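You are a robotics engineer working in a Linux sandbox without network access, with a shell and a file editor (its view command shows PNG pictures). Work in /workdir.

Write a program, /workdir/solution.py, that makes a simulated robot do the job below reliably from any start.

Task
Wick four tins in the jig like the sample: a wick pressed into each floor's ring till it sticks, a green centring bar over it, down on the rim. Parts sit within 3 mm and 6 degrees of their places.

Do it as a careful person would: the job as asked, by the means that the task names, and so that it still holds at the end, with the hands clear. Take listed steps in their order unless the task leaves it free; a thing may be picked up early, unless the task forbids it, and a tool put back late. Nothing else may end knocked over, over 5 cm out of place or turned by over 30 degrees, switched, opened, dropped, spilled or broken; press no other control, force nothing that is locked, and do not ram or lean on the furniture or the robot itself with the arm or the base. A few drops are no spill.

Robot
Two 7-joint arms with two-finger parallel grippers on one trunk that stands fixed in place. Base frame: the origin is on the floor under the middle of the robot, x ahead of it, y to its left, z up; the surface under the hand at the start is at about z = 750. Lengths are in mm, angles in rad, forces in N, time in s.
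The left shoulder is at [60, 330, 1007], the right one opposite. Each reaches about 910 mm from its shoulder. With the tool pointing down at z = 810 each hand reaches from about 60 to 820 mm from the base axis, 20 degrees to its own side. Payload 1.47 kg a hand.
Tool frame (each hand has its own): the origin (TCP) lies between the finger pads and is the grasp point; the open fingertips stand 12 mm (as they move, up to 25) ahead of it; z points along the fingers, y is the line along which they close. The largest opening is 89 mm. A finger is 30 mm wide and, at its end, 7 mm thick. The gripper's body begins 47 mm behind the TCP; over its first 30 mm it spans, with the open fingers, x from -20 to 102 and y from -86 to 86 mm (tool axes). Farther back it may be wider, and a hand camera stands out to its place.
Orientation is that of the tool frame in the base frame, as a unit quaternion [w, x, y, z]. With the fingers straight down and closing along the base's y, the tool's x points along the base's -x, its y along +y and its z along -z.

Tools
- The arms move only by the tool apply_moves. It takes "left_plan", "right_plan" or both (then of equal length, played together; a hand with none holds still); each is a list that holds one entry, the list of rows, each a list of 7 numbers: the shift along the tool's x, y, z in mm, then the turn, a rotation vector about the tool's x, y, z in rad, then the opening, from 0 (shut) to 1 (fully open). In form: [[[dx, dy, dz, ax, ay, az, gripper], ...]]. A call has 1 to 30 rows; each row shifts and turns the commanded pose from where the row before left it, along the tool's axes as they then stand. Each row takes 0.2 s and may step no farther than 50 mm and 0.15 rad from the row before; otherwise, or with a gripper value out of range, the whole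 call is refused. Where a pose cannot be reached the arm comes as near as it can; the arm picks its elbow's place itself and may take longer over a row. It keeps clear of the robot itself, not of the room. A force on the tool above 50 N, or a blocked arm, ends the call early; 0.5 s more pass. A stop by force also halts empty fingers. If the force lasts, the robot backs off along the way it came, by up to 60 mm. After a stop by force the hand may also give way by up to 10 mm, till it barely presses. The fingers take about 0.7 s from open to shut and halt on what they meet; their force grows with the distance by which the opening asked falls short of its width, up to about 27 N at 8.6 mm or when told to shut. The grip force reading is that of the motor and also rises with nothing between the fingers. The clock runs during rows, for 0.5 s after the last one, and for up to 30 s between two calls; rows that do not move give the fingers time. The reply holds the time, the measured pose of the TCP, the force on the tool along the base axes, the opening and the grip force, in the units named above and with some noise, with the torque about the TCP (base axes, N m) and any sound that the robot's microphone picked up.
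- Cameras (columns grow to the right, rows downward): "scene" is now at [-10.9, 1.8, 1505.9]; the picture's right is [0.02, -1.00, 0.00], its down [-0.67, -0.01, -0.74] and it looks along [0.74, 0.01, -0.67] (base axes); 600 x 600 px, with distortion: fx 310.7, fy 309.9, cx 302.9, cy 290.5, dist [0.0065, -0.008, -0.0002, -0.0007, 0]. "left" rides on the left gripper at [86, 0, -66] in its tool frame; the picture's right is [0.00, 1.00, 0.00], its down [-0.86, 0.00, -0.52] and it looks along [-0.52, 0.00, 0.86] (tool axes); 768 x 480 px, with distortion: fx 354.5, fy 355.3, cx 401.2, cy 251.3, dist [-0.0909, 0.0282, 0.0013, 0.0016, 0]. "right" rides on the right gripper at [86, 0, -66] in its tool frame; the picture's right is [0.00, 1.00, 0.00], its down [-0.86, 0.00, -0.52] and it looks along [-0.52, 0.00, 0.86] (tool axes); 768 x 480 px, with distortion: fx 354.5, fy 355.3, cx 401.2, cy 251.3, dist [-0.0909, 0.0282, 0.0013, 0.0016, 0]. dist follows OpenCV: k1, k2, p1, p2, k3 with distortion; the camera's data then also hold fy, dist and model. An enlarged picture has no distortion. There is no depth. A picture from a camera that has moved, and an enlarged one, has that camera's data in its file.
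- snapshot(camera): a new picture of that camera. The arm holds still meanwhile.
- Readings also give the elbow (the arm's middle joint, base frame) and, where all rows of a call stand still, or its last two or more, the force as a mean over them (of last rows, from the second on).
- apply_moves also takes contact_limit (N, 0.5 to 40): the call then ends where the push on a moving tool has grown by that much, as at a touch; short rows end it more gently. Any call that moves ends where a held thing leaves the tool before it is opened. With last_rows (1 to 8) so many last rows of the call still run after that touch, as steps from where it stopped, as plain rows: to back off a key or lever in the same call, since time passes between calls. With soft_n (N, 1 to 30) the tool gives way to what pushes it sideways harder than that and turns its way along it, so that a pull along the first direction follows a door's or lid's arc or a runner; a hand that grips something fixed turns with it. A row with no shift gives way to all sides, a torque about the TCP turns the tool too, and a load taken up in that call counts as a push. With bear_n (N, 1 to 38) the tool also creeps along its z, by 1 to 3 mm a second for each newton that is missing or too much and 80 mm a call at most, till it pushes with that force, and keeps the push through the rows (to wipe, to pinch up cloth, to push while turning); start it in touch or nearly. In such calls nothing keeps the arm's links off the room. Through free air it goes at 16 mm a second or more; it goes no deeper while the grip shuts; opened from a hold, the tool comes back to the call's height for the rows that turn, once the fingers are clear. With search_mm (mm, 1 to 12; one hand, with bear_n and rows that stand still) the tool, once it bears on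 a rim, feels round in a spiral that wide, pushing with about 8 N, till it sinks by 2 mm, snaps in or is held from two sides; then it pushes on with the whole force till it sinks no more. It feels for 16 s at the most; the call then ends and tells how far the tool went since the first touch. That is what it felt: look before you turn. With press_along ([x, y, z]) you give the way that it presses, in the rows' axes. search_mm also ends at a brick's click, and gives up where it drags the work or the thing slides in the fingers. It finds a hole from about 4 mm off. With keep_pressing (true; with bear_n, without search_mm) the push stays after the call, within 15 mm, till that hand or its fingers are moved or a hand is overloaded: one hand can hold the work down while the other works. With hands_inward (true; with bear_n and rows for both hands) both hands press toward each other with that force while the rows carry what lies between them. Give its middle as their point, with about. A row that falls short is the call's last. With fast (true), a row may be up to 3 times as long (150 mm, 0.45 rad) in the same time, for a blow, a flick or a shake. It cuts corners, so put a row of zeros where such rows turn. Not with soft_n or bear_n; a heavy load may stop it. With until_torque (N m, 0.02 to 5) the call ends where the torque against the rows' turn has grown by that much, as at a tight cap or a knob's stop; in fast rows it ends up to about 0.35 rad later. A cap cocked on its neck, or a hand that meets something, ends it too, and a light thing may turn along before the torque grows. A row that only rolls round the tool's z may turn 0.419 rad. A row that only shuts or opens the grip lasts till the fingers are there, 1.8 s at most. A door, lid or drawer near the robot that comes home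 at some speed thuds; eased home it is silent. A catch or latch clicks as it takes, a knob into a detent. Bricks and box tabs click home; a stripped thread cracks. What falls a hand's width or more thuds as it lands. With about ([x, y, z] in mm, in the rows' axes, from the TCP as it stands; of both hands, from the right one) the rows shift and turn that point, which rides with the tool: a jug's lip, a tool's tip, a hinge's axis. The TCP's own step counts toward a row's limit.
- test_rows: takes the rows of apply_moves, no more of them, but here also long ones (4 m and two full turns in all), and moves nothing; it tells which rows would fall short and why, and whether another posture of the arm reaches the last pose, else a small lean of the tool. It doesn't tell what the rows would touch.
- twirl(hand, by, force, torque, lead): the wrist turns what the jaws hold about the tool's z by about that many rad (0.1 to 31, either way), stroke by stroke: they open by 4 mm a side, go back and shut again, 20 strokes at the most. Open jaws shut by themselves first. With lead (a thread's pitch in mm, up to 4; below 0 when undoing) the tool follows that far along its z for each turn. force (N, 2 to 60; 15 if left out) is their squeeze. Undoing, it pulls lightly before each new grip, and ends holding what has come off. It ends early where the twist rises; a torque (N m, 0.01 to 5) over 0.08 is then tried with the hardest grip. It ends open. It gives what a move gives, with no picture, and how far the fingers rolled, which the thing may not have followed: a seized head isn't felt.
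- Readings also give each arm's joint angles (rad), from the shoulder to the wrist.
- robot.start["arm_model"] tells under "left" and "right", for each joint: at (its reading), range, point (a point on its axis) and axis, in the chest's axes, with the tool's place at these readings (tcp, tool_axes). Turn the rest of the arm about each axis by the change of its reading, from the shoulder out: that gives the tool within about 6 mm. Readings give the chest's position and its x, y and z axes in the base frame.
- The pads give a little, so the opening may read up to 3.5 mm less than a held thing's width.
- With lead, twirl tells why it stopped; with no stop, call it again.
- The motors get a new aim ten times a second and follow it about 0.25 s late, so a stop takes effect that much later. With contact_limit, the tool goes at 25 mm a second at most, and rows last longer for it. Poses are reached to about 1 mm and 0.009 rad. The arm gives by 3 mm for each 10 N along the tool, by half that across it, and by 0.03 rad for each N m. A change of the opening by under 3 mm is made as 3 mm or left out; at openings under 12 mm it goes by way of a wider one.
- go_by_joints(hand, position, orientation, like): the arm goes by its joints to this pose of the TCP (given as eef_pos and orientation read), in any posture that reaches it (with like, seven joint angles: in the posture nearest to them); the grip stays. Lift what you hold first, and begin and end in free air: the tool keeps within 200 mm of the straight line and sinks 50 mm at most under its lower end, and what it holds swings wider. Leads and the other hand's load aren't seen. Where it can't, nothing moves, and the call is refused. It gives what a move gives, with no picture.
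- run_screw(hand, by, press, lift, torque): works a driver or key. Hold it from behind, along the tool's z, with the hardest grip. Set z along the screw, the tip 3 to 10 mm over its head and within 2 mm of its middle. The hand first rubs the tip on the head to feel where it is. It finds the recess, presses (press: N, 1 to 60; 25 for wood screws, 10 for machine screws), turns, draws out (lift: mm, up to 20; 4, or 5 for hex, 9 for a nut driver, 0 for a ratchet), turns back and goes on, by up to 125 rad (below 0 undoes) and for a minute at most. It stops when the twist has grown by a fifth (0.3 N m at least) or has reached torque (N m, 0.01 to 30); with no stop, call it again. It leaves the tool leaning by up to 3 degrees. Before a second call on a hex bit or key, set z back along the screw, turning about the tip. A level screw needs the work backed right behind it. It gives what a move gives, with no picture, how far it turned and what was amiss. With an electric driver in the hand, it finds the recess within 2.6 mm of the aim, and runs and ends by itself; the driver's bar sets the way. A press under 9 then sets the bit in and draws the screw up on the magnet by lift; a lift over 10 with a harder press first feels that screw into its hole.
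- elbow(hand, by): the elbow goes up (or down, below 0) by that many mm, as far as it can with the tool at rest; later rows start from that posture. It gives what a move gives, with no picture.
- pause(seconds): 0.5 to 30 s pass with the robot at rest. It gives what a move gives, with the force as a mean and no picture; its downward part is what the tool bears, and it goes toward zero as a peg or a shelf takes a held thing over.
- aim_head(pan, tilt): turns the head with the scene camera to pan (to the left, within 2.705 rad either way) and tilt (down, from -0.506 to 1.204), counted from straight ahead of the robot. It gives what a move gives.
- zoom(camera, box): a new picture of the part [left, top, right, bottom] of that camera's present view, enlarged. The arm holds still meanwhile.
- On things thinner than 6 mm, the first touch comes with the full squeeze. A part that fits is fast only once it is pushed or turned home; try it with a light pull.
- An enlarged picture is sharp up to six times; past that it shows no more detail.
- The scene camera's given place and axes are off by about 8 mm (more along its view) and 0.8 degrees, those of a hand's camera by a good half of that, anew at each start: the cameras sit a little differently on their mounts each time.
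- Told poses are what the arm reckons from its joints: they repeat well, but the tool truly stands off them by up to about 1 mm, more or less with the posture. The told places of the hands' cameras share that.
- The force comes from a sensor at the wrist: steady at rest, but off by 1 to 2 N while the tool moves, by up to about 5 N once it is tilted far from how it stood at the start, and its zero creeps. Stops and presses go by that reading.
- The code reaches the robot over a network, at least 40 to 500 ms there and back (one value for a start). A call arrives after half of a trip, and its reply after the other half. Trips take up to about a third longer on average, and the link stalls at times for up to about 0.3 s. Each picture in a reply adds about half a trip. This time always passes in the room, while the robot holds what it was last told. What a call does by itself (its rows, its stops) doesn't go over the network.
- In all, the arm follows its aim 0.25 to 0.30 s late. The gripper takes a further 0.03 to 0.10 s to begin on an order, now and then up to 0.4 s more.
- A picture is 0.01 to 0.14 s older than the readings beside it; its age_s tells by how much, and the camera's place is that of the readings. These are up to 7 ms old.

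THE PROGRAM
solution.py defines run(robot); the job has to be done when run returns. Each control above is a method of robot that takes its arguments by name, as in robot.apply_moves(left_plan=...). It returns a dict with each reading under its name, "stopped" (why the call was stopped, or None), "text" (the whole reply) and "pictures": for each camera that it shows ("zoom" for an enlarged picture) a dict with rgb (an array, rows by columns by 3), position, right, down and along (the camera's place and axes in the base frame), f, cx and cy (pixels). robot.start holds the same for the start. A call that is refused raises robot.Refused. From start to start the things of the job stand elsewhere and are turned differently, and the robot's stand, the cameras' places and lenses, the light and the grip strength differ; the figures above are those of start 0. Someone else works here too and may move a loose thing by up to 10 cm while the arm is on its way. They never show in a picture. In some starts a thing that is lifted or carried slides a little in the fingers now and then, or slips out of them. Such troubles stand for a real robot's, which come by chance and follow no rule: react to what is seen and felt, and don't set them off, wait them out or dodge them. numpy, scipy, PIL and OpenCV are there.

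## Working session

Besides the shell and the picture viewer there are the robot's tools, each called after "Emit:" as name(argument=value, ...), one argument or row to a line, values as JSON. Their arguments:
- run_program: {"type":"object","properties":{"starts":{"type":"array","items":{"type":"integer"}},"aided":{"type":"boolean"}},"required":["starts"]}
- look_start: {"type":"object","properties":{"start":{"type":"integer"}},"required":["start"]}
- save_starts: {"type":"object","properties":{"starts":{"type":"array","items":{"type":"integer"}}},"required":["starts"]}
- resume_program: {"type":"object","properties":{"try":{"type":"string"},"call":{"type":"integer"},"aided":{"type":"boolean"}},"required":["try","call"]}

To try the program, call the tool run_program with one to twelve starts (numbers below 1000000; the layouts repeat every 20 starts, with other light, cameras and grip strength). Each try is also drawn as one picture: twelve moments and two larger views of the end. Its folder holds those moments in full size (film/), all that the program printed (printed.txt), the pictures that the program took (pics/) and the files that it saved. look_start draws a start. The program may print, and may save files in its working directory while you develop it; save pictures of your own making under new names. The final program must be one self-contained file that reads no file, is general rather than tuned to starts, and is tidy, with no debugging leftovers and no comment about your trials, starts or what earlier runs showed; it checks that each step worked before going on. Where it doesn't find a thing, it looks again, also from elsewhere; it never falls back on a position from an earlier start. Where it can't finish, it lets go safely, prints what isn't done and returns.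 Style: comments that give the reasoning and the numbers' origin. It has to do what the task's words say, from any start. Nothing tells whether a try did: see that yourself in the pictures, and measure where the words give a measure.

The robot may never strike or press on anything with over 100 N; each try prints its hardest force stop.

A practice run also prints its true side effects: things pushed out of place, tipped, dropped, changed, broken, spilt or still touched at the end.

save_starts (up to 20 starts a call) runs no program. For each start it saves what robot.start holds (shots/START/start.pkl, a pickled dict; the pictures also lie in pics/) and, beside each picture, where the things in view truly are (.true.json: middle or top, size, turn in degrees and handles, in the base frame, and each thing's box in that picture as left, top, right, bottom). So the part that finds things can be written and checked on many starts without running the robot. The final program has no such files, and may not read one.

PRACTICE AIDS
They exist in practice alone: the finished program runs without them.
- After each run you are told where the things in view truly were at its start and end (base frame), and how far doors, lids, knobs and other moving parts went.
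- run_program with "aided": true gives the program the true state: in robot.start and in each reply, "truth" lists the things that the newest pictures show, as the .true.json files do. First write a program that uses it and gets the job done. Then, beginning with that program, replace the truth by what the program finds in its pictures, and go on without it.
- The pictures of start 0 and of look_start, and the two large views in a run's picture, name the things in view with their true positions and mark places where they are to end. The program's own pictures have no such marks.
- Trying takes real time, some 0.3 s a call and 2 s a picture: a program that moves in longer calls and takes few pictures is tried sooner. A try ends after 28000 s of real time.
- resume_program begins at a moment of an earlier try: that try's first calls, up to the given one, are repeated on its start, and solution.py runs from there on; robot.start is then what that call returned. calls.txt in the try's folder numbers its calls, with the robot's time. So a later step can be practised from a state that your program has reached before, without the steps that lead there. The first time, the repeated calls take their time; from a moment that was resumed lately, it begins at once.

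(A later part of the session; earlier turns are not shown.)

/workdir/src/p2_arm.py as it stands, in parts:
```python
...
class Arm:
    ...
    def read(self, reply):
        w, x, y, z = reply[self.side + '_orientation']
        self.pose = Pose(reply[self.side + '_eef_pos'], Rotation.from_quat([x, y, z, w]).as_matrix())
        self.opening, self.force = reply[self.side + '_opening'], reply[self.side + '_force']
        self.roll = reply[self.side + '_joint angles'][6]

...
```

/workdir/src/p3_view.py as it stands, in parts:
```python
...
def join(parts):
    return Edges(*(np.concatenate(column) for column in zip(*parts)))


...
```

Emit:
run_program(
  starts=[1,7,3],
  aided=true,
)

```text
start 1: the program ran to its end; ended at 712 s after 544 calls; force stops 0; side effects: none; picture: runs/045_start1/film.png
truly, at the start (base frame, mm): wicking jig middle [465.0, 140.0, 761.0], turned -90.0 degrees; candle tin middle [409.0, 394.0, 771.0], turned -32.0 degrees; tabbed wick middle [499.0, -58.0, 796.0], turned -104.0 degrees; centring bar middle [389.0, -91.0, 758.0], turned 39.0 degrees; candle tin middle [306.0, 288.0, 771.0], turned 174.0 degrees; tabbed wick middle [490.0, -95.0, 796.0], turned -104.0 degrees; centring bar middle [302.0, 165.0, 758.0], turned -160.0 degrees; candle tin middle [468.0, 279.0, 771.0], turned -87.0 degrees; tabbed wick middle [481.0, -132.0, 796.0], turned -104.0 degrees; centring bar middle [289.0, -92.0, 758.0], turned 63.0 degrees; candle tin middle [454.0, 485.0, 771.0], turned 172.0 degrees; tabbed wick middle [472.0, -169.0, 796.0], turned -104.0 degrees; centring bar middle [336.0, 12.0, 758.0], turned -79.0 degrees; wick plate middle [482.0, -113.0, 754.0], turned -104.0 degrees; sample board middle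 [661.0, 167.0, 793.0], turned -105.0 degrees; spray button middle [775.0, 206.0, 854.0], slid to -0.0 (shut 0.0, open 4.0)
truly, at the end (base frame, mm): wicking jig middle [465.0, 140.0, 761.0], turned -90.0 degrees; candle tin middle [512.0, 92.0, 783.0], turned -78.0 degrees; tabbed wick middle [511.0, 187.0, 803.0], turned -140.0 degrees; centring bar middle [512.0, 91.0, 806.0], turned 89.0 degrees; candle tin middle [512.0, 187.0, 783.0], turned 164.0 degrees; centring bar middle [512.0, 186.0, 806.0], turned -90.0 degrees; candle tin middle [417.0, 187.0, 783.0], turned -97.0 degrees; tabbed wick middle [511.0, 92.0, 803.0], turned -158.0 degrees; centring bar middle [417.0, 91.0, 806.0], turned 89.0 degrees; candle tin middle [417.0, 92.0, 783.0], turned 115.0 degrees; tabbed wick middle [417.0, 92.0, 803.0], turned -94.0 degrees; centring bar middle [418.0, 187.0, 806.0], turned -91.0 degrees; wick plate middle [482.0, -113.0, 754.0], turned -104.0 degrees; sample board middle [661.0, 167.0, 793.0], turned -105.0 degrees; candle jar middle [739.0, -51.0, 798.0], turned -20.0 degrees; metal sheet middle [679.0, -138.0, 751.0], turned -93.0 degrees
truly, parts that move: spray button slides from 0 (shut) to 4 (open) mm: -0 at the start, -0 to -0 on the way, -0 at the end
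 N b s KS(0.0,-0.3)
 P U+(0.7,-0.2,2.6) b KS(0.0,-0.3) s KS(0.0,0.0)
 P U+(0.3,-0.6,2.1) b s KS(-0.3,0.0)
 P U+(0.0,0.1,2.6) b KS(0.0,0.0) s KS(0.0,0.0)

start 7: the program ran to its end; ended at 844 s after 595 calls; force stops 0; side effects: none; picture: runs/045_start7/film.png
truly, at the start (base frame, mm): wicking jig middle [515.0, 190.0, 761.0], turned -90.0 degrees; candle tin middle [381.0, 429.0, 771.0], turned 126.0 degrees; tabbed wick middle [537.0, 44.0, 796.0], turned -91.0 degrees; centring bar middle [465.0, -24.0, 758.0], turned 69.0 degrees; candle tin middle [537.0, 534.0, 771.0], turned -173.0 degrees; tabbed wick middle [537.0, 6.0, 796.0], turned -91.0 degrees; centring bar middle [387.0, -159.0, 758.0], turned 129.0 degrees; candle tin middle [358.0, 232.0, 771.0], turned -127.0 degrees; tabbed wick middle [536.0, -32.0, 796.0], turned -91.0 degrees; centring bar middle [430.0, 59.0, 758.0], turned 171.0 degrees; candle tin middle [532.0, 340.0, 771.0], turned -94.0 degrees; tabbed wick middle [535.0, -70.0, 796.0], turned -91.0 degrees; centring bar middle [463.0, -134.0, 758.0], turned -97.0 degrees; wick plate middle [533.0, -13.0, 754.0], turned -91.0 degrees; sample board middle [692.0, 283.0, 793.0], turned -74.0 degrees; spray button middle [825.0, 256.0, 854.0], slid to -0.0 (shut 0.0, open 4.0)
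truly, at the end (base frame, mm): wicking jig middle [514.0, 190.0, 761.0], turned -90.0 degrees; candle tin middle [562.0, 142.0, 783.0], turned 96.0 degrees; tabbed wick middle [562.0, 237.0, 803.0], turned -137.0 degrees; centring bar middle [466.0, 239.0, 806.0], turned 92.0 degrees; candle tin middle [466.0, 142.0, 783.0], turned 137.0 degrees; centring bar middle [466.0, 141.0, 806.0], turned 94.0 degrees; candle tin middle [562.0, 237.0, 783.0], turned -129.0 degrees; tabbed wick middle [561.0, 142.0, 803.0], turned -122.0 degrees; centring bar middle [562.0, 236.0, 806.0], turned -90.0 degrees; candle tin middle [466.0, 239.0, 783.0], turned -111.0 degrees; tabbed wick middle [466.0, 141.0, 803.0], turned -84.0 degrees; centring bar middle [561.0, 141.0, 806.0], turned -90.0 degrees; wick plate middle [533.0, -13.0, 754.0], turned -91.0 degrees; sample board middle [692.0, 283.0, 793.0], turned -74.0 degrees; candle jar middle [789.0, -1.0, 798.0], turned -20.0 degrees; metal sheet middle [729.0, -88.0, 751.0], turned -93.0 degrees
truly, parts that move: spray button slides from 0 (shut) to 4 (open) mm: -0 at the start, -0 to -0 on the way, -0 at the end
 N b s KS(0.0,0.0)
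 P U+(-0.3,0.1,2.9) b KS(0.3,-0.3) s !the wick is off its place
 P U+(0.7,0.4,2.4) b s KS(0.0,0.0)
 P U+(-0.9,0.2,2.8) b Kx(2.0,2.7) s Kx(0.3,2.3)

start 3: the program ran to its end; ended at 725 s after 553 calls; force stops 0; side effects: none; picture: runs/045_start3/film.png
truly, at the start (base frame, mm): wicking jig middle [547.0, 176.0, 761.0], turned -171.0 degrees; candle tin middle [445.0, 450.0, 771.0], turned 117.0 degrees; tabbed wick middle [641.0, -16.0, 796.0], turned -101.0 degrees; centring bar middle [491.0, -153.0, 758.0], turned 164.0 degrees; candle tin middle [542.0, 371.0, 771.0], turned 81.0 degrees; tabbed wick middle [634.0, -54.0, 796.0], turned -101.0 degrees; centring bar middle [498.0, 8.0, 758.0], turned -31.0 degrees; candle tin middle [642.0, 371.0, 771.0], turned -83.0 degrees; tabbed wick middle [626.0, -91.0, 796.0], turned -101.0 degrees; centring bar middle [531.0, -80.0, 758.0], turned 127.0 degrees; candle tin middle [472.0, 561.0, 771.0], turned -47.0 degrees; tabbed wick middle [619.0, -128.0, 796.0], turned -101.0 degrees; centring bar middle [448.0, -79.0, 758.0], turned -85.0 degrees; wick plate middle [627.0, -72.0, 754.0], turned -101.0 degrees
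truly, at the end (base frame, mm): wicking jig middle [546.0, 176.0, 761.0], turned -171.0 degrees; candle tin middle [491.0, 215.0, 783.0], turned 81.0 degrees; tabbed wick middle [584.0, 230.0, 803.0], turned -124.0 degrees; centring bar middle [506.0, 120.0, 806.0], turned -81.0 degrees; candle tin middle [584.0, 230.0, 783.0], turned 70.0 degrees; tabbed wick middle [490.0, 215.0, 803.0], turned -156.0 degrees; centring bar middle [584.0, 229.0, 806.0], turned -81.0 degrees; candle tin middle [601.0, 136.0, 783.0], turned -39.0 degrees; tabbed wick middle [600.0, 136.0, 803.0], turned -157.0 degrees; centring bar middle [601.0, 135.0, 806.0], turned 100.0 degrees; candle tin middle [506.0, 121.0, 783.0], turned -102.0 degrees; tabbed wick middle [507.0, 120.0, 803.0], turned -86.0 degrees; centring bar middle [490.0, 214.0, 806.0], turned -82.0 degrees; wick plate middle [625.0, -71.0, 754.0], turned -100.0 degrees; sample board middle [777.0, 237.0, 793.0], turned -86.0 degrees; metal sheet middle [829.0, -88.0, 751.0], turned -93.0 degrees
truly, parts that move: spray button slides from 0 (shut) to 4 (open) mm: -0 at the start, -0 to -0 on the way, -0 at the end
 N b s Kx(1.3,3.0)
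 P U+(-0.4,-0.1,2.5) b KS(0.0,0.0) s Kx(1.0,3.0)
 P U+(-0.1,-0.1,2.5) b s KS(0.0,0.3)
 P U-(0.1,-0.4,1.5) b Kx(2.3,2.3) s KS(-0.3,0.0)
```

```bash
cd /workdir; cat > dev/t14.py <<'E'
import re,sys,numpy as np
np.set_printoptions(precision=1,suppress=True)
for run in sys.argv[1:]:
    L=open(f'/workdir/runs/{run}/log.txt').read().split('STEP ')[1:]
    print(run); print(open(f'/workdir/runs/{run}/printed.txt').read(),end='')
    for blk in L:
        if blk[0] not in 's': continue
        rows=[(np.array(eval(m[1])),np.array(eval(m[2])),float(m[3]),'bear' in m[0]) for m in re.finditer(r'at=(\[.*?\]) F=(\[.*?\]) op=([\d.]+).*',blk)]
        ms=re.findall(r'measure wick .*?\[wick (\[.*?\]).*?err (\[.*?\]) truetilt (\d+)',blk)
        g=re.search(r'turn ([\d.]+) lean ([-\d.]+)',blk)
        k=[i for i,r in enumerate(rows) if r[3]][0]
        w=np.array(list(map(float,ms[0][0][1:-1].split()))); yaw=0
        print(' ',blk[0],g[1],g[2],'off',(rows[k-2][0]-w)[:2],'close dF',rows[k-1][1]-rows[k-2][1],'dp',rows[k-1][0]-rows[k-2][0],'press dF',rows[k][1]-rows[k-2][1],'dp',rows[k][0]-rows[k-1][0],'n',sum(r[3] for r in rows),'open dp',rows[k+1][0]-rows[k][0],[m[1]+m[2] for m in ms])
E
python dev/t14.py 045_start1 045_start7 045_start3
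```

```text
045_start1
 N b s KS(0.0,-0.3)
 P U+(0.7,-0.2,2.6) b KS(0.0,-0.3) s KS(0.0,0.0)
 P U+(0.3,-0.6,2.1) b s KS(-0.3,0.0)
 P U+(0.0,0.1,2.6) b KS(0.0,0.0) s KS(0.0,0.0)
  s 0.83 0.00 off [-0.4 -0.3] close dF [ 0.1  0.1 -0.1] dp [0. 0. 0.] press dF [0.2 0.3 0.3] dp [ 0.1  0.  -0.2] n 2 open dp [ 0.1 -0.1  0. ] ['[ 0.2  0.8 -1.7]0', '[-0.5  0.5 -1.7]0']
  s 0.73 0.00 off [0.  0.2] close dF [0.1 0.1 0.1] dp [ 0.  -0.1 -0.2] press dF [0.1 0.1 0.4] dp [0.1 0.  0. ] n 2 open dp [ 0.1 -0.1  0. ] ['[ 0.8  0.1 -1.7]0', '[ 0.9  0.4 -1.7]0']
  s 0.83 0.00 off [-0.2  0.3] close dF [ 0.1 -0.3  0.1] dp [ 0.2 -0.4  0. ] press dF [ 0.3 -0.3  0.5] dp [ 0.3 -0.1 -0.3] n 5 open dp [-0.1 -0.2 -0.1] ['[ 0.1  0.6 -1.7]0', '[-0.2  0.2 -1.7]0']
  s 0.76 0.00 off [0.  0.5] close dF [-0.1 -0.1  0.1] dp [ 0.   0.1 -0.2] press dF [ 0.  -0.2  0.7] dp [ 0.   0.  -0.2] n 3 open dp [-0.1 -0.1  0. ] ['[ 0.   0.7 -1.7]0', '[-0.1  0.3 -1.7]0']
045_start7
 N b s KS(0.0,0.0)
 P U+(-0.3,0.1,2.9) b KS(0.3,-0.3) s !the wick is off its place
 P U+(0.7,0.4,2.4) b s KS(0.0,0.0)
 P U+(-0.9,0.2,2.8) b Kx(2.0,2.7) s Kx(0.3,2.3)
  s 0.88 0.00 off [-0.5  0. ] close dF [0.2 0.2 0.1] dp [0.1 0.3 0.1] press dF [0.  0.1 0.3] dp [ 0.2  0.  -0.1] n 2 open dp [ 0.1 -0.1 -0.1] ['[ 0.2  1.2 -1.2]0', '[ 0.7  2.1 -1.2]0']
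  s 0.74 0.00 off [-0.1 -0.2] close dF [ 0.3 -0.6 -0.2] dp [ 0.1 -0.1  0.1] press dF [-0.2 -0.1  0.4] dp [ 0.   0.  -0.2] n 3 open dp [ 0.1 -0.2  0. ] ['[ 0.7  1.4 -1.2]0', '[ 0.8  1.2 -1.2]0']
  s 0.88 0.00 off [-0.5  0.1] close dF [0.3 0.2 0.3] dp [ 0.  -0.1  0.1] press dF [0.3 0.6 0.5] dp [ 0.2  0.  -0.1] n 4 open dp [ 0.  -0.1  0. ] ['[ 0.7  2.2 -1.2]0', '[ 0.5  2.1 -1.2]0']
  s 0.78 0.00 off [0. 0.] close dF [0.  0.1 0.2] dp [-0.1 -0.2  0.1] press dF [-0.1  0.5  0.9] dp [-0.1  0.  -0.5] n 2 open dp [ 0.4 -0.1 -0.4] ['[ 0.4  1.4 -1.2]1', '[ 0.6  0.8 -1.2]0']
045_start3
 N b s Kx(1.3,3.0)
 P U+(-0.4,-0.1,2.5) b KS(0.0,0.0) s Kx(1.0,3.0)
 P U+(-0.1,-0.1,2.5) b s KS(0.0,0.3)
 P U-(0.1,-0.4,1.5) b Kx(2.3,2.3) s KS(-0.3,0.0)
  s 0.88 0.00 off [-0.7 -0.1] close dF [ 0.2 -0.1  0. ] dp [0.1 0.  0.1] press dF [ 0.7 -0.8  0.3] dp [-0.2  0.5 -0.3] n 2 open dp [ 0.5 -0.2  0.2] ['[-1.3  0.9 -2.1]0', '[-1.2  0.2 -2.1]0']
  s 0.78 0.00 off [-0.7 -0.3] close dF [0.3 0.  0. ] dp [ 0.   0.  -0.1] press dF [-0.3  0.2  0.1] dp [-0.3  0.8 -0.1] n 2 open dp [ 0.7  0.2 -0.3] ['[-0.5  1.3 -2.1]0', '[-0.2  0.5 -2.1]0']
  s 0.86 0.00 off [-0.5  0.2] close dF [0. 0. 0.] dp [-0.1  0.   0. ] press dF [0.  0.  0.3] dp [ 0.2 -0.1 -0.1] n 5 open dp [0.1 0.  0. ] ['[-0.3  0.8 -2.1]0', '[ 0.4  0.8 -2.1]0']
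  s 0.79 0.00 off [ 0.1 -0.6] close dF [-0.1  0.   0.1] dp [0.  0.1 0. ] press dF [ 0.6 -0.1  2.3] dp [ 0.1 -0.1 -0.1] n 1 open dp [-0.5  0.3 -1.1] ['[-0.3  0.4 -2.1]0', '[-0.9 -0.1 -2.1]0']
```

```bash
cd /workdir; cat > dev/t14.py <<'E'
import re,sys,numpy as np
np.set_printoptions(precision=1,suppress=True)
for run in sys.argv[2:]:
    L=open(f'/workdir/runs/{run}/log.txt').read().split('STEP ')[1:]
    print(run); print(open(f'/workdir/runs/{run}/printed.txt').read(),end='')
    for blk in L:
        if blk[0] not in sys.argv[1]: continue
        rows=[(np.array(eval(m[1])),np.array(eval(m[2])),float(m[3]),'bear' in m[0]) for m in re.finditer(r'at=(\[.*?\]) F=(\[.*?\]) op=([\d.]+).*',blk)]
        ks=[i for i,r in enumerate(rows) if r[3]]; k=ks[0]
        print(' ',blk[0],'idle',rows[k-1][1],' '.join(f"{rows[i][1]-rows[k-1][1]}@{rows[i][0][2]-rows[k-1][0][2]:.1f}" for i in ks+[ks[-1]+1]))
E
python dev/t14.py sPU 045_start7 045_start3;  python dev/t14.py s 045_start1
```

```text
045_start7
 N b s KS(0.0,0.0)
 P U+(-0.3,0.1,2.9) b KS(0.3,-0.3) s !the wick is off its place
 P U+(0.7,0.4,2.4) b s KS(0.0,0.0)
 P U+(-0.9,0.2,2.8) b Kx(2.0,2.7) s Kx(0.3,2.3)
  s idle [-0.1 -0.1  0.7] [-0.2 -0.1  0.2]@-0.1 [-0.4  0.1  2.4]@-0.2 [ 0.  -0.3  0. ]@-1.2
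  P idle [ 0.  -0.3  0.7] [-0.1  0.2  1.5]@-2.6 [-0.2  0.1  0. ]@-2.7
  U idle [0.  0.1 0.2] [-0.3  0.   2.7]@-3.1 [-0.2 -0.4  0.3]@-4.4
  s idle [ 0.9 -0.7  0.3] [-0.5  0.5  0.6]@-0.2 [-0.6  0.5  0.3]@-0.2 [-0.3  0.7  2.5]@-0.2 [-0.7  0.8  0. ]@-1.4
  P idle [0.3 0.1 0.1] [ 0.4 -0.3  0.5]@-1.3 [0.3 0.2 2.7]@-2.0 [0.2 0.  0. ]@-3.1
  U idle [ 0.6 -0.3 -0.3] [0.1 0.7 2.7]@-3.0 [-0.5  0.3  0.3]@-4.3
  s idle [ 1.  -0.3  0.6] [0.  0.4 0.2]@-0.1 [-0.3  0.4  0.1]@-0.1 [-0.4  0.5 -0.2]@-0.1 [-0.8  0.5  2.2]@-0.1 [-0.1  0.6 -0.2]@-1.1
  P idle [ 0.2 -0.3  0.1] [0.3 0.1 2.4]@-2.3 [ 0.3  0.4 -0.1]@-3.3
  U idle [ 0.6 -0.1 -0.1] [-1.5  0.3  2.9]@-3.0 [-0.6  0.1  0.3]@-4.2
  s idle [0.8 0.  0.8] [-0.1  0.4  0.7]@-0.5 [-0.1  0.1  1.8]@-0.9 [-0.2 -0.3 -0.3]@-1.2
045_start3
 N b s Kx(1.3,3.0)
 P U+(-0.4,-0.1,2.5) b KS(0.0,0.0) s Kx(1.0,3.0)
 P U+(-0.1,-0.1,2.5) b s KS(0.0,0.3)
 P U-(0.1,-0.4,1.5) b Kx(2.3,2.3) s KS(-0.3,0.0)
  s idle [ 0.1 -0.3  0. ] [ 0.5 -0.7  0.3]@-0.3 [-0.4  0.1  2.6]@-0.1 [-0.2  0.1  0. ]@-1.5
  P idle [ 0.3 -0.1  0.2] [ 0.  -0.1  0.8]@-3.0 [ 0.  -0.1  0. ]@-4.1
  U idle [ 0.4 -0.2  0.1] [-0.8  0.1  2.4]@-2.1 [-0.3  0.  -0.1]@-3.1
  s idle [ 0.6 -0.4  0.1] [-0.6  0.2  0.1]@-0.1 [-0.7  0.2  1.6]@-0.4 [-0.4  0.1 -0.1]@-1.4
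  P idle [ 0.3 -0.5  0.3] [-0.3  0.4  2.4]@-2.6 [-0.1  0.2 -0.3]@-3.8
  U idle [ 0.2 -0.3  0.1] [-0.3  0.2  2.4]@-3.0 [ 0.1 -0.1  0.1]@-4.3
  s idle [ 0.2 -0.2  0.2] [0.  0.  0.3]@-0.1 [ 0.1 -0.2  0.4]@-0.1 [0.1 0.1 0.4]@-0.1 [ 0.  -0.1  0.3]@-0.1 [0.  0.1 0.3]@-0.1 [ 0.   0.  -0.1]@-0.2
  P idle [ 0.  -0.3  0. ] [0.2 0.  0. ]@-0.6 [ 0.1 -0.1  0.1]@-0.8 [ 0.4 -0.2  0.3]@-1.0 [ 0.  -0.2  0.8]@-1.5 [0.3 0.1 0.1]@-2.8
  U idle [ 0.3 -0.2  0.2] [-0.2 -0.2  1.3]@-4.4 [0.4 0.  0. ]@-5.3
  s idle [ 0.3 -0.2  0.1] [ 0.7 -0.1  2.2]@-0.1 [0.3 0.1 0.1]@-1.2
045_start1
 N b s KS(0.0,-0.3)
 P U+(0.7,-0.2,2.6) b KS(0.0,-0.3) s KS(0.0,0.0)
 P U+(0.3,-0.6,2.1) b s KS(-0.3,0.0)
 P U+(0.0,0.1,2.6) b KS(0.0,0.0) s KS(0.0,0.0)
  s idle [ 0.4 -0.4  0. ] [0.1 0.2 0.4]@-0.2 [-0.1  0.2  2.7]@-0.2 [-0.1  0.3  0.2]@-1.2
  s idle [ 0.4 -0.4  0.2] [0.  0.  0.3]@0.0 [-0.4  0.2  2.5]@0.0 [-0.1  0.2  0.3]@-1.2
  s idle [ 0.3 -0.7  0.1] [0.2 0.  0.4]@-0.3 [0.1 0.2 0.1]@-0.4 [0.1 0.2 0.1]@-0.4 [ 0.   0.4 -0.1]@-0.5 [-0.4  0.3  2.5]@-0.4 [-0.1  0.1 -0.2]@-1.1
  s idle [ 0.7 -0.6  0.2] [ 0.1 -0.1  0.6]@-0.2 [-0.1  0.2  0.2]@-0.2 [-0.5  0.4  2.4]@-0.2 [-0.1  0.3 -0.1]@-1.1
```

```bash
cd /workdir; ls; ls dev src; wc -l src/*; cat dev/build.sh
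```

```text
__pycache__
dev
pics
runs
shots
solution.py
src
start0
dev:
a_base.py
a_job.py
a_motion.py
b_vision.py
build.sh
data.py
debug.py
e1.py
e2.py
e3.py
e4.py
e5.py
h.py
layouts.py
lib0.py
scans.py
sheet.py
src_ctx5
t1.py
t10.py
t11.py
t12.py
t13.py
t14.py
t2.py
t3.py
t4.py
t5.py
t6.py
t7.py
t7.sh
t8.py
t9.py
track.py
util.py
x1.py
x2.py
x3.py
x4.py
x5.py
x6.py

src:
p1_head.py
p2_arm.py
p3_view.py
p4_find.py
p5_job.py
  161 src/p1_head.py
  220 src/p2_arm.py
  268 src/p3_view.py
  228 src/p4_find.py
  605 src/p5_job.py
 1482 total
#!/bin/bash
# build.sh final | build.sh dev "USE_TRUTH=1;POST=1" [extra]
cd /workdir
cat src/p1_head.py src/p3_view.py src/p4_find.py src/p2_arm.py src/p5_job.py > solution.py
if [ "$1" = dev ]; then echo "USE_TRUTH=0;POST=0;$2" >> solution.py; cat dev/debug.py $3 >> solution.py; fi
python -m py_compile solution.py && wc -l solution.py
```

```bash
cd /workdir; cat src/p1_head.py src/p2_arm.py
```

```text
"""Wick four candle tins: tins into the jig, a wick stuck in each ring, a bar over each wick.

The left arm does the work, since it reaches all four pockets; the right arm only brings over
what lies out of the left's reach. Everything is found with the hand cameras. Lengths are in mm
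and angles in rad, in the base frame unless said otherwise.
"""
from collections import namedtuple
from contextlib import suppress
from functools import cached_property, lru_cache
from itertools import combinations, product

import cv2
import numpy as np
from scipy import ndimage
from scipy.signal import fftconvolve
from scipy.spatial.transform import Rotation

# Sizes of the parts, as measured in pictures. Heights count from each part's own foot.
TABLE = 750.                                # first guess; the jig's top then gives the real level
JIG_HALF, JIG_TOP, POCKET_FLOOR = 92.5, 22., 12.
POCKET_PITCH, BORE, MOUTH, CHAMFER = 95., 30., 31.9, 2.6
TIN_RADIUS, RIM_RADIUS, TIN_HEIGHT, TIN_FLOOR = 29., 28.5, 42., 3.
WICK_LENGTH, STICK_WIDTH, TAB_RADIUS, TAB_TOP, PLATE_TOP = 76., 2.4, 6.9, 1.5, 8.
BAR_HALF, BAR_SIDE, BAR_TOP, BAR_HOLE, BAR_FUNNEL = 38., 9., 16., 2.75, 7.3
BOSS_HALF, BOSS = 25.5, 6.                  # the step under the bar that drops inside the rim

# spacing: the least between two of a kind; play: how far off its place one may sit; pinches:
# heights at which it may be held, the best first; width: the opening read on it; jaws: the
# opening to come in with; turn: the hand's turn that suits it.
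Kind = namedtuple('Kind', 'name height spacing play pinches width jaws turn')
TIN = Kind('tin', TIN_HEIGHT, 45., 3., (28.,), 58., 89., .8)
WICK = Kind('wick', WICK_LENGTH, 14., 2., (47., 66., 28.), 2.4, 22., .8)    # at 47 the tips clear the rim
BAR = Kind('bar', BAR_TOP, 17., 2.7, (), 18., 44., 1.9)
TALLEST = 100.                              # over the table: wicks in their tins, and the sample's
SPARE = 20.                                 # under a carried part, which may slide down in the grip
PINCH = 18.                                 # ahead of the TCP, 6 mm short of the fingertips

X, Y, UP = np.eye(3)
CAMERA = np.array([86., 0., -66.])          # in the tool frame
STRAIGHT_DOWN = -.54                        # the lean at which the hand camera looks straight down


class Mishap(Exception):
    """A step did not go as planned: look again, then try again."""


# ---------------------------------------------------------------------------------- geometry

def rot(v):
    return Rotation.from_rotvec(v).as_matrix()


def rotvec(R):
    return Rotation.from_matrix(R).as_rotvec()


def unit(v):
    return v / np.maximum(np.linalg.norm(v, axis=-1, keepdims=True), 1e-9)


def wrap(angle, period=2 * np.pi):
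    return (angle + period / 2) % period - period / 2


def heading(angle):
    return np.array([np.cos(angle), np.sin(angle), 0.])


def bearing(v):
    return np.arctan2(v[1], v[0])


def at(p, z):
    return np.array([p[0], p[1], z], float)


def apart(a, b):
    """Distance in plan."""
    return np.hypot(a[0] - b[0], a[1] - b[1])


def swing_onto(a, b):
    """The least rotation that takes the unit vector a to b."""
    axis = np.cross(a, b)
    return rot(unit(axis) * np.arctan2(np.linalg.norm(axis), a @ b))


def attitude(yaw, lean=0.):
    """Tool axes. At yaw 0 the camera is on the robot's side; a positive lean dips that side."""
    return rot(yaw * UP) @ np.diag([-1., 1., -1.]) @ rot(-lean * Y)


def yaw_and_lean(R):
    yaw = np.arctan2(-R[0, 1], R[1, 1])
    return yaw, np.arctan2(R[:, 2] @ heading(yaw), -R[2, 2])


class Pose:
    """A frame. A part's lies in the middle of its foot, with z its axis and x along a bar."""

    def __init__(self, p, R=np.eye(3)):
        self.p, self.R = np.asarray(p, float), R

    def __call__(self, points):
        return self.p + np.asarray(points) @ self.R.T

    def __mul__(self, other):
        return Pose(self(other.p), self.R @ other.R)

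    def inverse(self):
        return Pose(-self.R.T @ self.p, self.R.T)

    def moved(self, shift, turn=(0., 0., 0.), pivot=None):
        pivot, Q = self.p if pivot is None else pivot, rot(turn)
        return Pose(pivot + Q @ (self.p - pivot) + shift, Q @ self.R)

    @property
    def yaw(self):
        return bearing(self.R[:, 0])

    @property
    def tilt(self):
        return np.arccos(np.clip(self.R[2, 2], -1, 1))


@lru_cache
def finger_boxes(opening):
    """Corners of three boxes per finger in the tool frame. The tips advance as the jaws shut."""
    tip, w = np.interp(opening, [0, 18, 58, 75, 89], [24.5, 25.4, 21.5, 17.5, 12.5]), opening / 2
    spans = [((-15, 15), (w, w + 7.5), (tip - 22, tip)),
             ((-15, 15), (w, w + 15), (tip - 48, tip - 20)),
             ((-20, 20), (w - 4, w + 32), (-60, tip - 42))]
    return [np.array(list(product(*span))) * [1, side, 1] for span in spans for side in (1, -1)]


@lru_cache
def hull_points(kind):
    """Points round a part, in its own frame."""
    ring = np.array([heading(a) for a in np.arange(12) * np.pi / 6])
    if kind is TIN:
        return np.concatenate([TIN_RADIUS * ring + z * UP for z in (0, TIN_HEIGHT)] + [[0 * UP]])
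    if kind is WICK:
        return np.concatenate([TAB_RADIUS * ring, np.linspace(0, WICK_LENGTH, 8)[:, None] * UP])
    sides = (-BAR_SIDE, BAR_SIDE)
    return np.array([*product(np.linspace(-BAR_HALF, BAR_HALF, 7), sides, (BOSS, BAR_TOP)),
                     *product(np.linspace(-BOSS_HALF, BOSS_HALF, 5), sides, [0])])


class Part:
    def __init__(self, kind, pose, score=1.):
        self.kind, self.pose, self.score = kind, pose, score

    @property
    def points(self):
        return self.pose(hull_points(self.kind))

    @property
    def middle(self):
        return self.pose(self.kind.height / 2 * UP)


# ------------------------------------------------------------------------------------ the arms

class Arm:
    """Rows count from the commanded pose, which is never told, so `aim` keeps track of it.

    A hand's `turn` is its yaw off the line from its shoulder, which is about the last joint's
    angle plus pi. Moves keep it between 0 and 2 pi, and so never run that joint into its stop.
    """

    def __init__(self, robot, side):
        self.robot, self.side = robot, side
        self.sign = 1 if side == 'left' else -1
        self.shoulder = np.array([60., 330. * self.sign, 1007.])
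        self.fix, self.grip = np.zeros(6), 1.
        self.read(robot.start)
        self.aim, self.landings = self.pose, 1
        self.lens = View(robot.start['pictures'][side], self.pose, self.opening, self.fix)

    def read(self, reply):
        w, x, y, z = reply[self.side + '_orientation']
        self.pose = Pose(reply[self.side + '_eef_pos'], Rotation.from_quat([x, y, z, w]).as_matrix())
        self.opening, self.force = reply[self.side + '_opening'], reply[self.side + '_force']
        self.roll = reply[self.side + '_joint angles'][6]

    def azimuth(self, p):
        return bearing(p - self.shoulder)

    def posed(self, p, turn, lean=0.):
        return Pose(p, attitude(self.azimuth(p) + self.sign * turn, lean))

    def turn_of(self, pose):
        return self.sign * (yaw_and_lean(pose.R)[0] - self.azimuth(pose.p)) % (2 * np.pi)

    def reaches(self, pose):
        """From the arm model: the wrist lies 247 mm behind the TCP and 76 mm aside, and the arm
        is stretched when that point is 649 mm from the shoulder."""
        back = pose(-247 * UP) - self.shoulder
        axial = back @ pose.R[:, 2]
        radial = np.sqrt(max(back @ back - axial ** 2, 0))
        return np.hypot(axial, radial - 76) < 640 and .3 < self.turn_of(pose) < 5.9

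    def nearest(self, p, turn, lean):
        """The pose at p, drawn toward the shoulder as far as the reach demands."""
        inward = -10 * heading(self.azimuth(p))
        poses = (self.posed(p + k * inward, turn, lean) for k in range(60))
        return next(filter(self.reaches, poses), self.aim)

    def viewpoint(self, eye):
        """The pose with the camera at `eye`, looking down; short of it, it looks out toward it."""
        eye = at(self.shoulder, eye[2]) + max(apart(eye, self.shoulder), 290) * heading(self.azimuth(eye))
        wanted = eye - self.posed(eye, np.pi, STRAIGHT_DOWN).R @ CAMERA
        got = self.nearest(wanted, np.pi, STRAIGHT_DOWN).p
        return self.posed(got, np.pi, STRAIGHT_DOWN - min(apart(got, wanted) / 300, .35))

    def call(self, control, **arguments):
        try:
            return getattr(self.robot, control)(**arguments)
        except self.robot.Refused as refusal:
            raise Mishap(f'{control} was refused ({refusal})') from None

    def plan(self, poses):
        steps = [a.inverse() * b for a, b in zip([self.aim] + poses, poses)]
        return {self.side + '_plan': [[[*s.p.tolist(), *rotvec(s.R).tolist(), float(self.grip)] for s in steps]]}

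    def can_follow(self, poses):
        some = poses[::-(len(poses) // 30 + 1)][::-1]
        return 'fall short' not in self.call('test_rows', **self.plan(some))['text']

    def change_posture(self, goal, height):
        """For where a joint would reach its end: by the joints to the goal, arriving with them in
        mid-range. That swings the hand about, so it is done from high up."""
        start, end = (self.nearest(at(pose.p, max(pose.p[2], height)), self.turn_of(pose), yaw_and_lean(pose.R)[1])
                      for pose in (self.aim, goal))
        self.line(start)
        x, y, z, w = Rotation.from_matrix(end.R).as_quat().tolist()
        self.read(self.call('go_by_joints', hand=self.side, position=end.p.tolist(), orientation=[w, x, y, z],
                            like=[0., .6, 0., 1.7, 0., 1.2, float(self.turn_of(end) - np.pi)]))
        self.aim, self.landings = self.pose, 1
        if np.linalg.norm(self.pose.p - end.p) > 10:
            raise Mishap(f'the {self.side} arm did not get there')
        self.line(goal)

    def play(self, poses, **options):
        """One row per pose. Tells whether a touch ended it; any other stop is a mishap."""
        for first in range(0, len(poses), 30):
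            start, batch = self.aim, poses[first:first + 30]
            reply = self.call('apply_moves', **self.plan(batch), **options)
            self.read(reply)
            stop, way = reply['stopped'], batch[-1].p - start.p
            if stop and 'as much as was asked' in stop:
                got = unit(way) * (unit(way) @ (self.pose.p - start.p))
                self.aim, self.landings = Pose(start.p + got, batch[-1].R), 1
                return True
            if stop or 'out of reach' in reply['text']:
                self.aim, self.landings = self.pose, 1
                raise Mishap(f'the {self.side} arm ' + (stop.split(';')[0] if stop else 'fell short'))
            self.aim = batch[-1]
            if np.linalg.norm(way) > 2:         # landings scatter by 0.5 mm round the aim: average
                self.landings = min(self.landings + 1, 6)
                self.aim = self.aim.moved((self.pose.p - self.aim.p) / self.landings)
        return False

    def steps(self, goal, step):
        shift, turn = goal.p - self.aim.p, rotvec(goal.R @ self.aim.R.T)
        n = int(np.ceil(max(np.linalg.norm(shift) / step, np.linalg.norm(turn) / .14, 1)))
        return [self.aim.moved(shift * k / n, turn * k / n) for k in range(1, n + 1)]

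    def line(self, goal, step=40., **options):
        return self.play(self.steps(goal, step), **options)

    def settle(self, goal, level=False):
        """Lands within 0.6 mm in plan, and if asked within 2.5 mrad of level.

        The arm ignores an error under 1 mm and 8 mrad, so small corrections don't work. It is
        sent aside by more than that and comes in anew, till it happens to land well.
        """
        idle = self.force[2]
        for _ in range(10):
            if self.force[2] > idle + 2.5:      # it touches: stay higher
                goal = goal.moved(2 * UP)
            tilt = rotvec(self.pose.R @ goal.R.T)
            askew = np.linalg.norm(tilt[:2]) > (.0025 if level else .015)
            if not askew and apart(self.pose.p, goal.p) < .6 and abs(self.pose.p[2] - goal.p[2]) < 1.2:
                return
            self.play(self.steps(goal.moved(2.5 * UP, .02 * askew * goal.R[:, 0]), 10.) + [goal])
            miss = self.pose.p - goal.p, rotvec(self.pose.R @ goal.R.T) * askew
            self.aim = self.aim.moved(miss[0] / 4, miss[1] / 5)

    def rise(self, by, step=25.):
        self.line(self.aim.moved(by * UP), step)

    def press(self, force):
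        """Bears straight down with this force for a second and a half."""
        idle = self.force[2]
        for _ in range(5):
            self.play([self.aim] * 8, bear_n=force, press_along=(-UP @ self.aim.R).tolist())
            borne = self.force[2] - idle
            sunk = self.pose.p[2] - .4 * borne  # the commanded pose stays as deep as the arm gave
            self.aim, self.landings = Pose(at(self.aim.p, sunk), self.aim.R), 1
            if borne > force / 2:
                return

    def jaws(self, grip):
        self.grip = min(grip, 1.)
        self.play([self.aim])

    def path(self, goal, step, bulge=0.):
        """Level poses from the present one to the goal, bowed out sideways by `bulge` mm."""
        turn = self.roll + np.pi + wrap(self.turn_of(self.aim) - self.roll - np.pi)
        start = np.array([turn, yaw_and_lean(self.aim.R)[1]])
        change = np.array([self.turn_of(goal), yaw_and_lean(goal.R)[1]]) - start
        way = at(goal.p - self.aim.p, 0)
        aside = bulge * np.cross(UP, unit(way))
        pace = np.hypot(np.linalg.norm(way), np.pi * bulge)
        spin = np.linalg.norm(change) + pace / 240          # 240 mm: the nearest to the shoulder
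        shares = np.linspace(0, 1, int(max(pace / step, spin / .14)) + 2)
        return [self.posed(self.aim.p + s * way + np.sin(np.pi * s) * aside, *(start + s * change))
                for s in shares]

    def look(self, points=None):
        """A picture from this hand's camera; an enlarged one of the points, if any are given."""
        if points is None:
            picture = self.call('snapshot', camera=self.side)['pictures'][self.side]
        else:
            self.lens.correct(self.fix)
            uv = self.lens.project((self.lens.tool * self.pose.inverse())(points))
            frame = np.array(self.lens.clear.shape[::-1])
            half = frame / 2 * np.clip(np.max((np.ptp(uv, axis=0) + 60) / frame), 1 / 6, 1)
            middle = np.clip((uv.min(0) + uv.max(0)) / 2, half, frame - half)
            box = [int(v) for v in (*(middle - half), *(middle + half))]
            picture = self.call('zoom', camera=self.side, box=box)['pictures']['zoom']
        return View(picture, self.pose, self.opening, self.fix)


# ------------------------------------------------------------------------------ keeping clear

Block = namedtuple('Block', 'pose half radius top')     # an obstacle: in plan, a rounded rectangle


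def block_round(part):
    frame = Pose(0 * UP, rot(bearing(part.pose.R[:, 0 if part.kind is BAR else 2]) * UP))
    points = frame.inverse()(part.points)
    low, high = points.min(0), points.max(0)
    half = (high - low)[:2] / 2
    return Block(Pose(frame((low + high) / 2), frame.R), half, half.min() - 2, high[2])


def beside(points, block):
    """How far each point lies outside the block, in plan."""
    corner = np.abs(block.pose.inverse()(points)[:, :2]) - block.half + block.radius
    return np.linalg.norm(np.maximum(corner, 0), axis=1) - block.radius


def clearance(points, blocks):
    """The least gap, as far as it is under 10 mm."""
    low = [points[points[:, 2] < block.top + 10] for block in blocks]
    return min([10.] + [np.maximum(beside(p, block), p[:, 2] - block.top).min() for p, block in zip(low, blocks) if len(p)])


def lift_needed(points, blocks, floor):
    """By how much the points have to rise to pass over the floor and all blocks."""
    lifts = [block.top + SPARE - np.min(points[beside(points, block) < 12, 2], initial=np.inf) for block in blocks]
    return max(lifts + [floor - points[:, 2].min()])


@lru_cache
def hand_points(opening):
    """Points all over the fingers, their links, the body, the camera and the wrist."""
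    spans = [((-9, 9), (-66 - opening / 4, 66 + opening / 4), (-60, -42)),
             ((-32, 32), (-62, 62), (-130, -56)), ((32, 102), (-25, 25), (-100, -47)),
             ((-55, 55), (-55, 55), (-260, -130))]
    points = []
    for box in finger_boxes(opening) + [np.array(list(product(*span))) for span in spans]:
        low, high = box.min(0), box.max(0)
        pitch = 9 if high[2] > -45 else 14      # under a wick's block, which is 14 wide
        grid = np.array(list(product(*(np.linspace(a, b, int((b - a) / pitch) + 2) for a, b in zip(low, high)))))
        points.append(grid[np.any((grid == low) | (grid == high), 1)])
    return np.concatenate(points)
```

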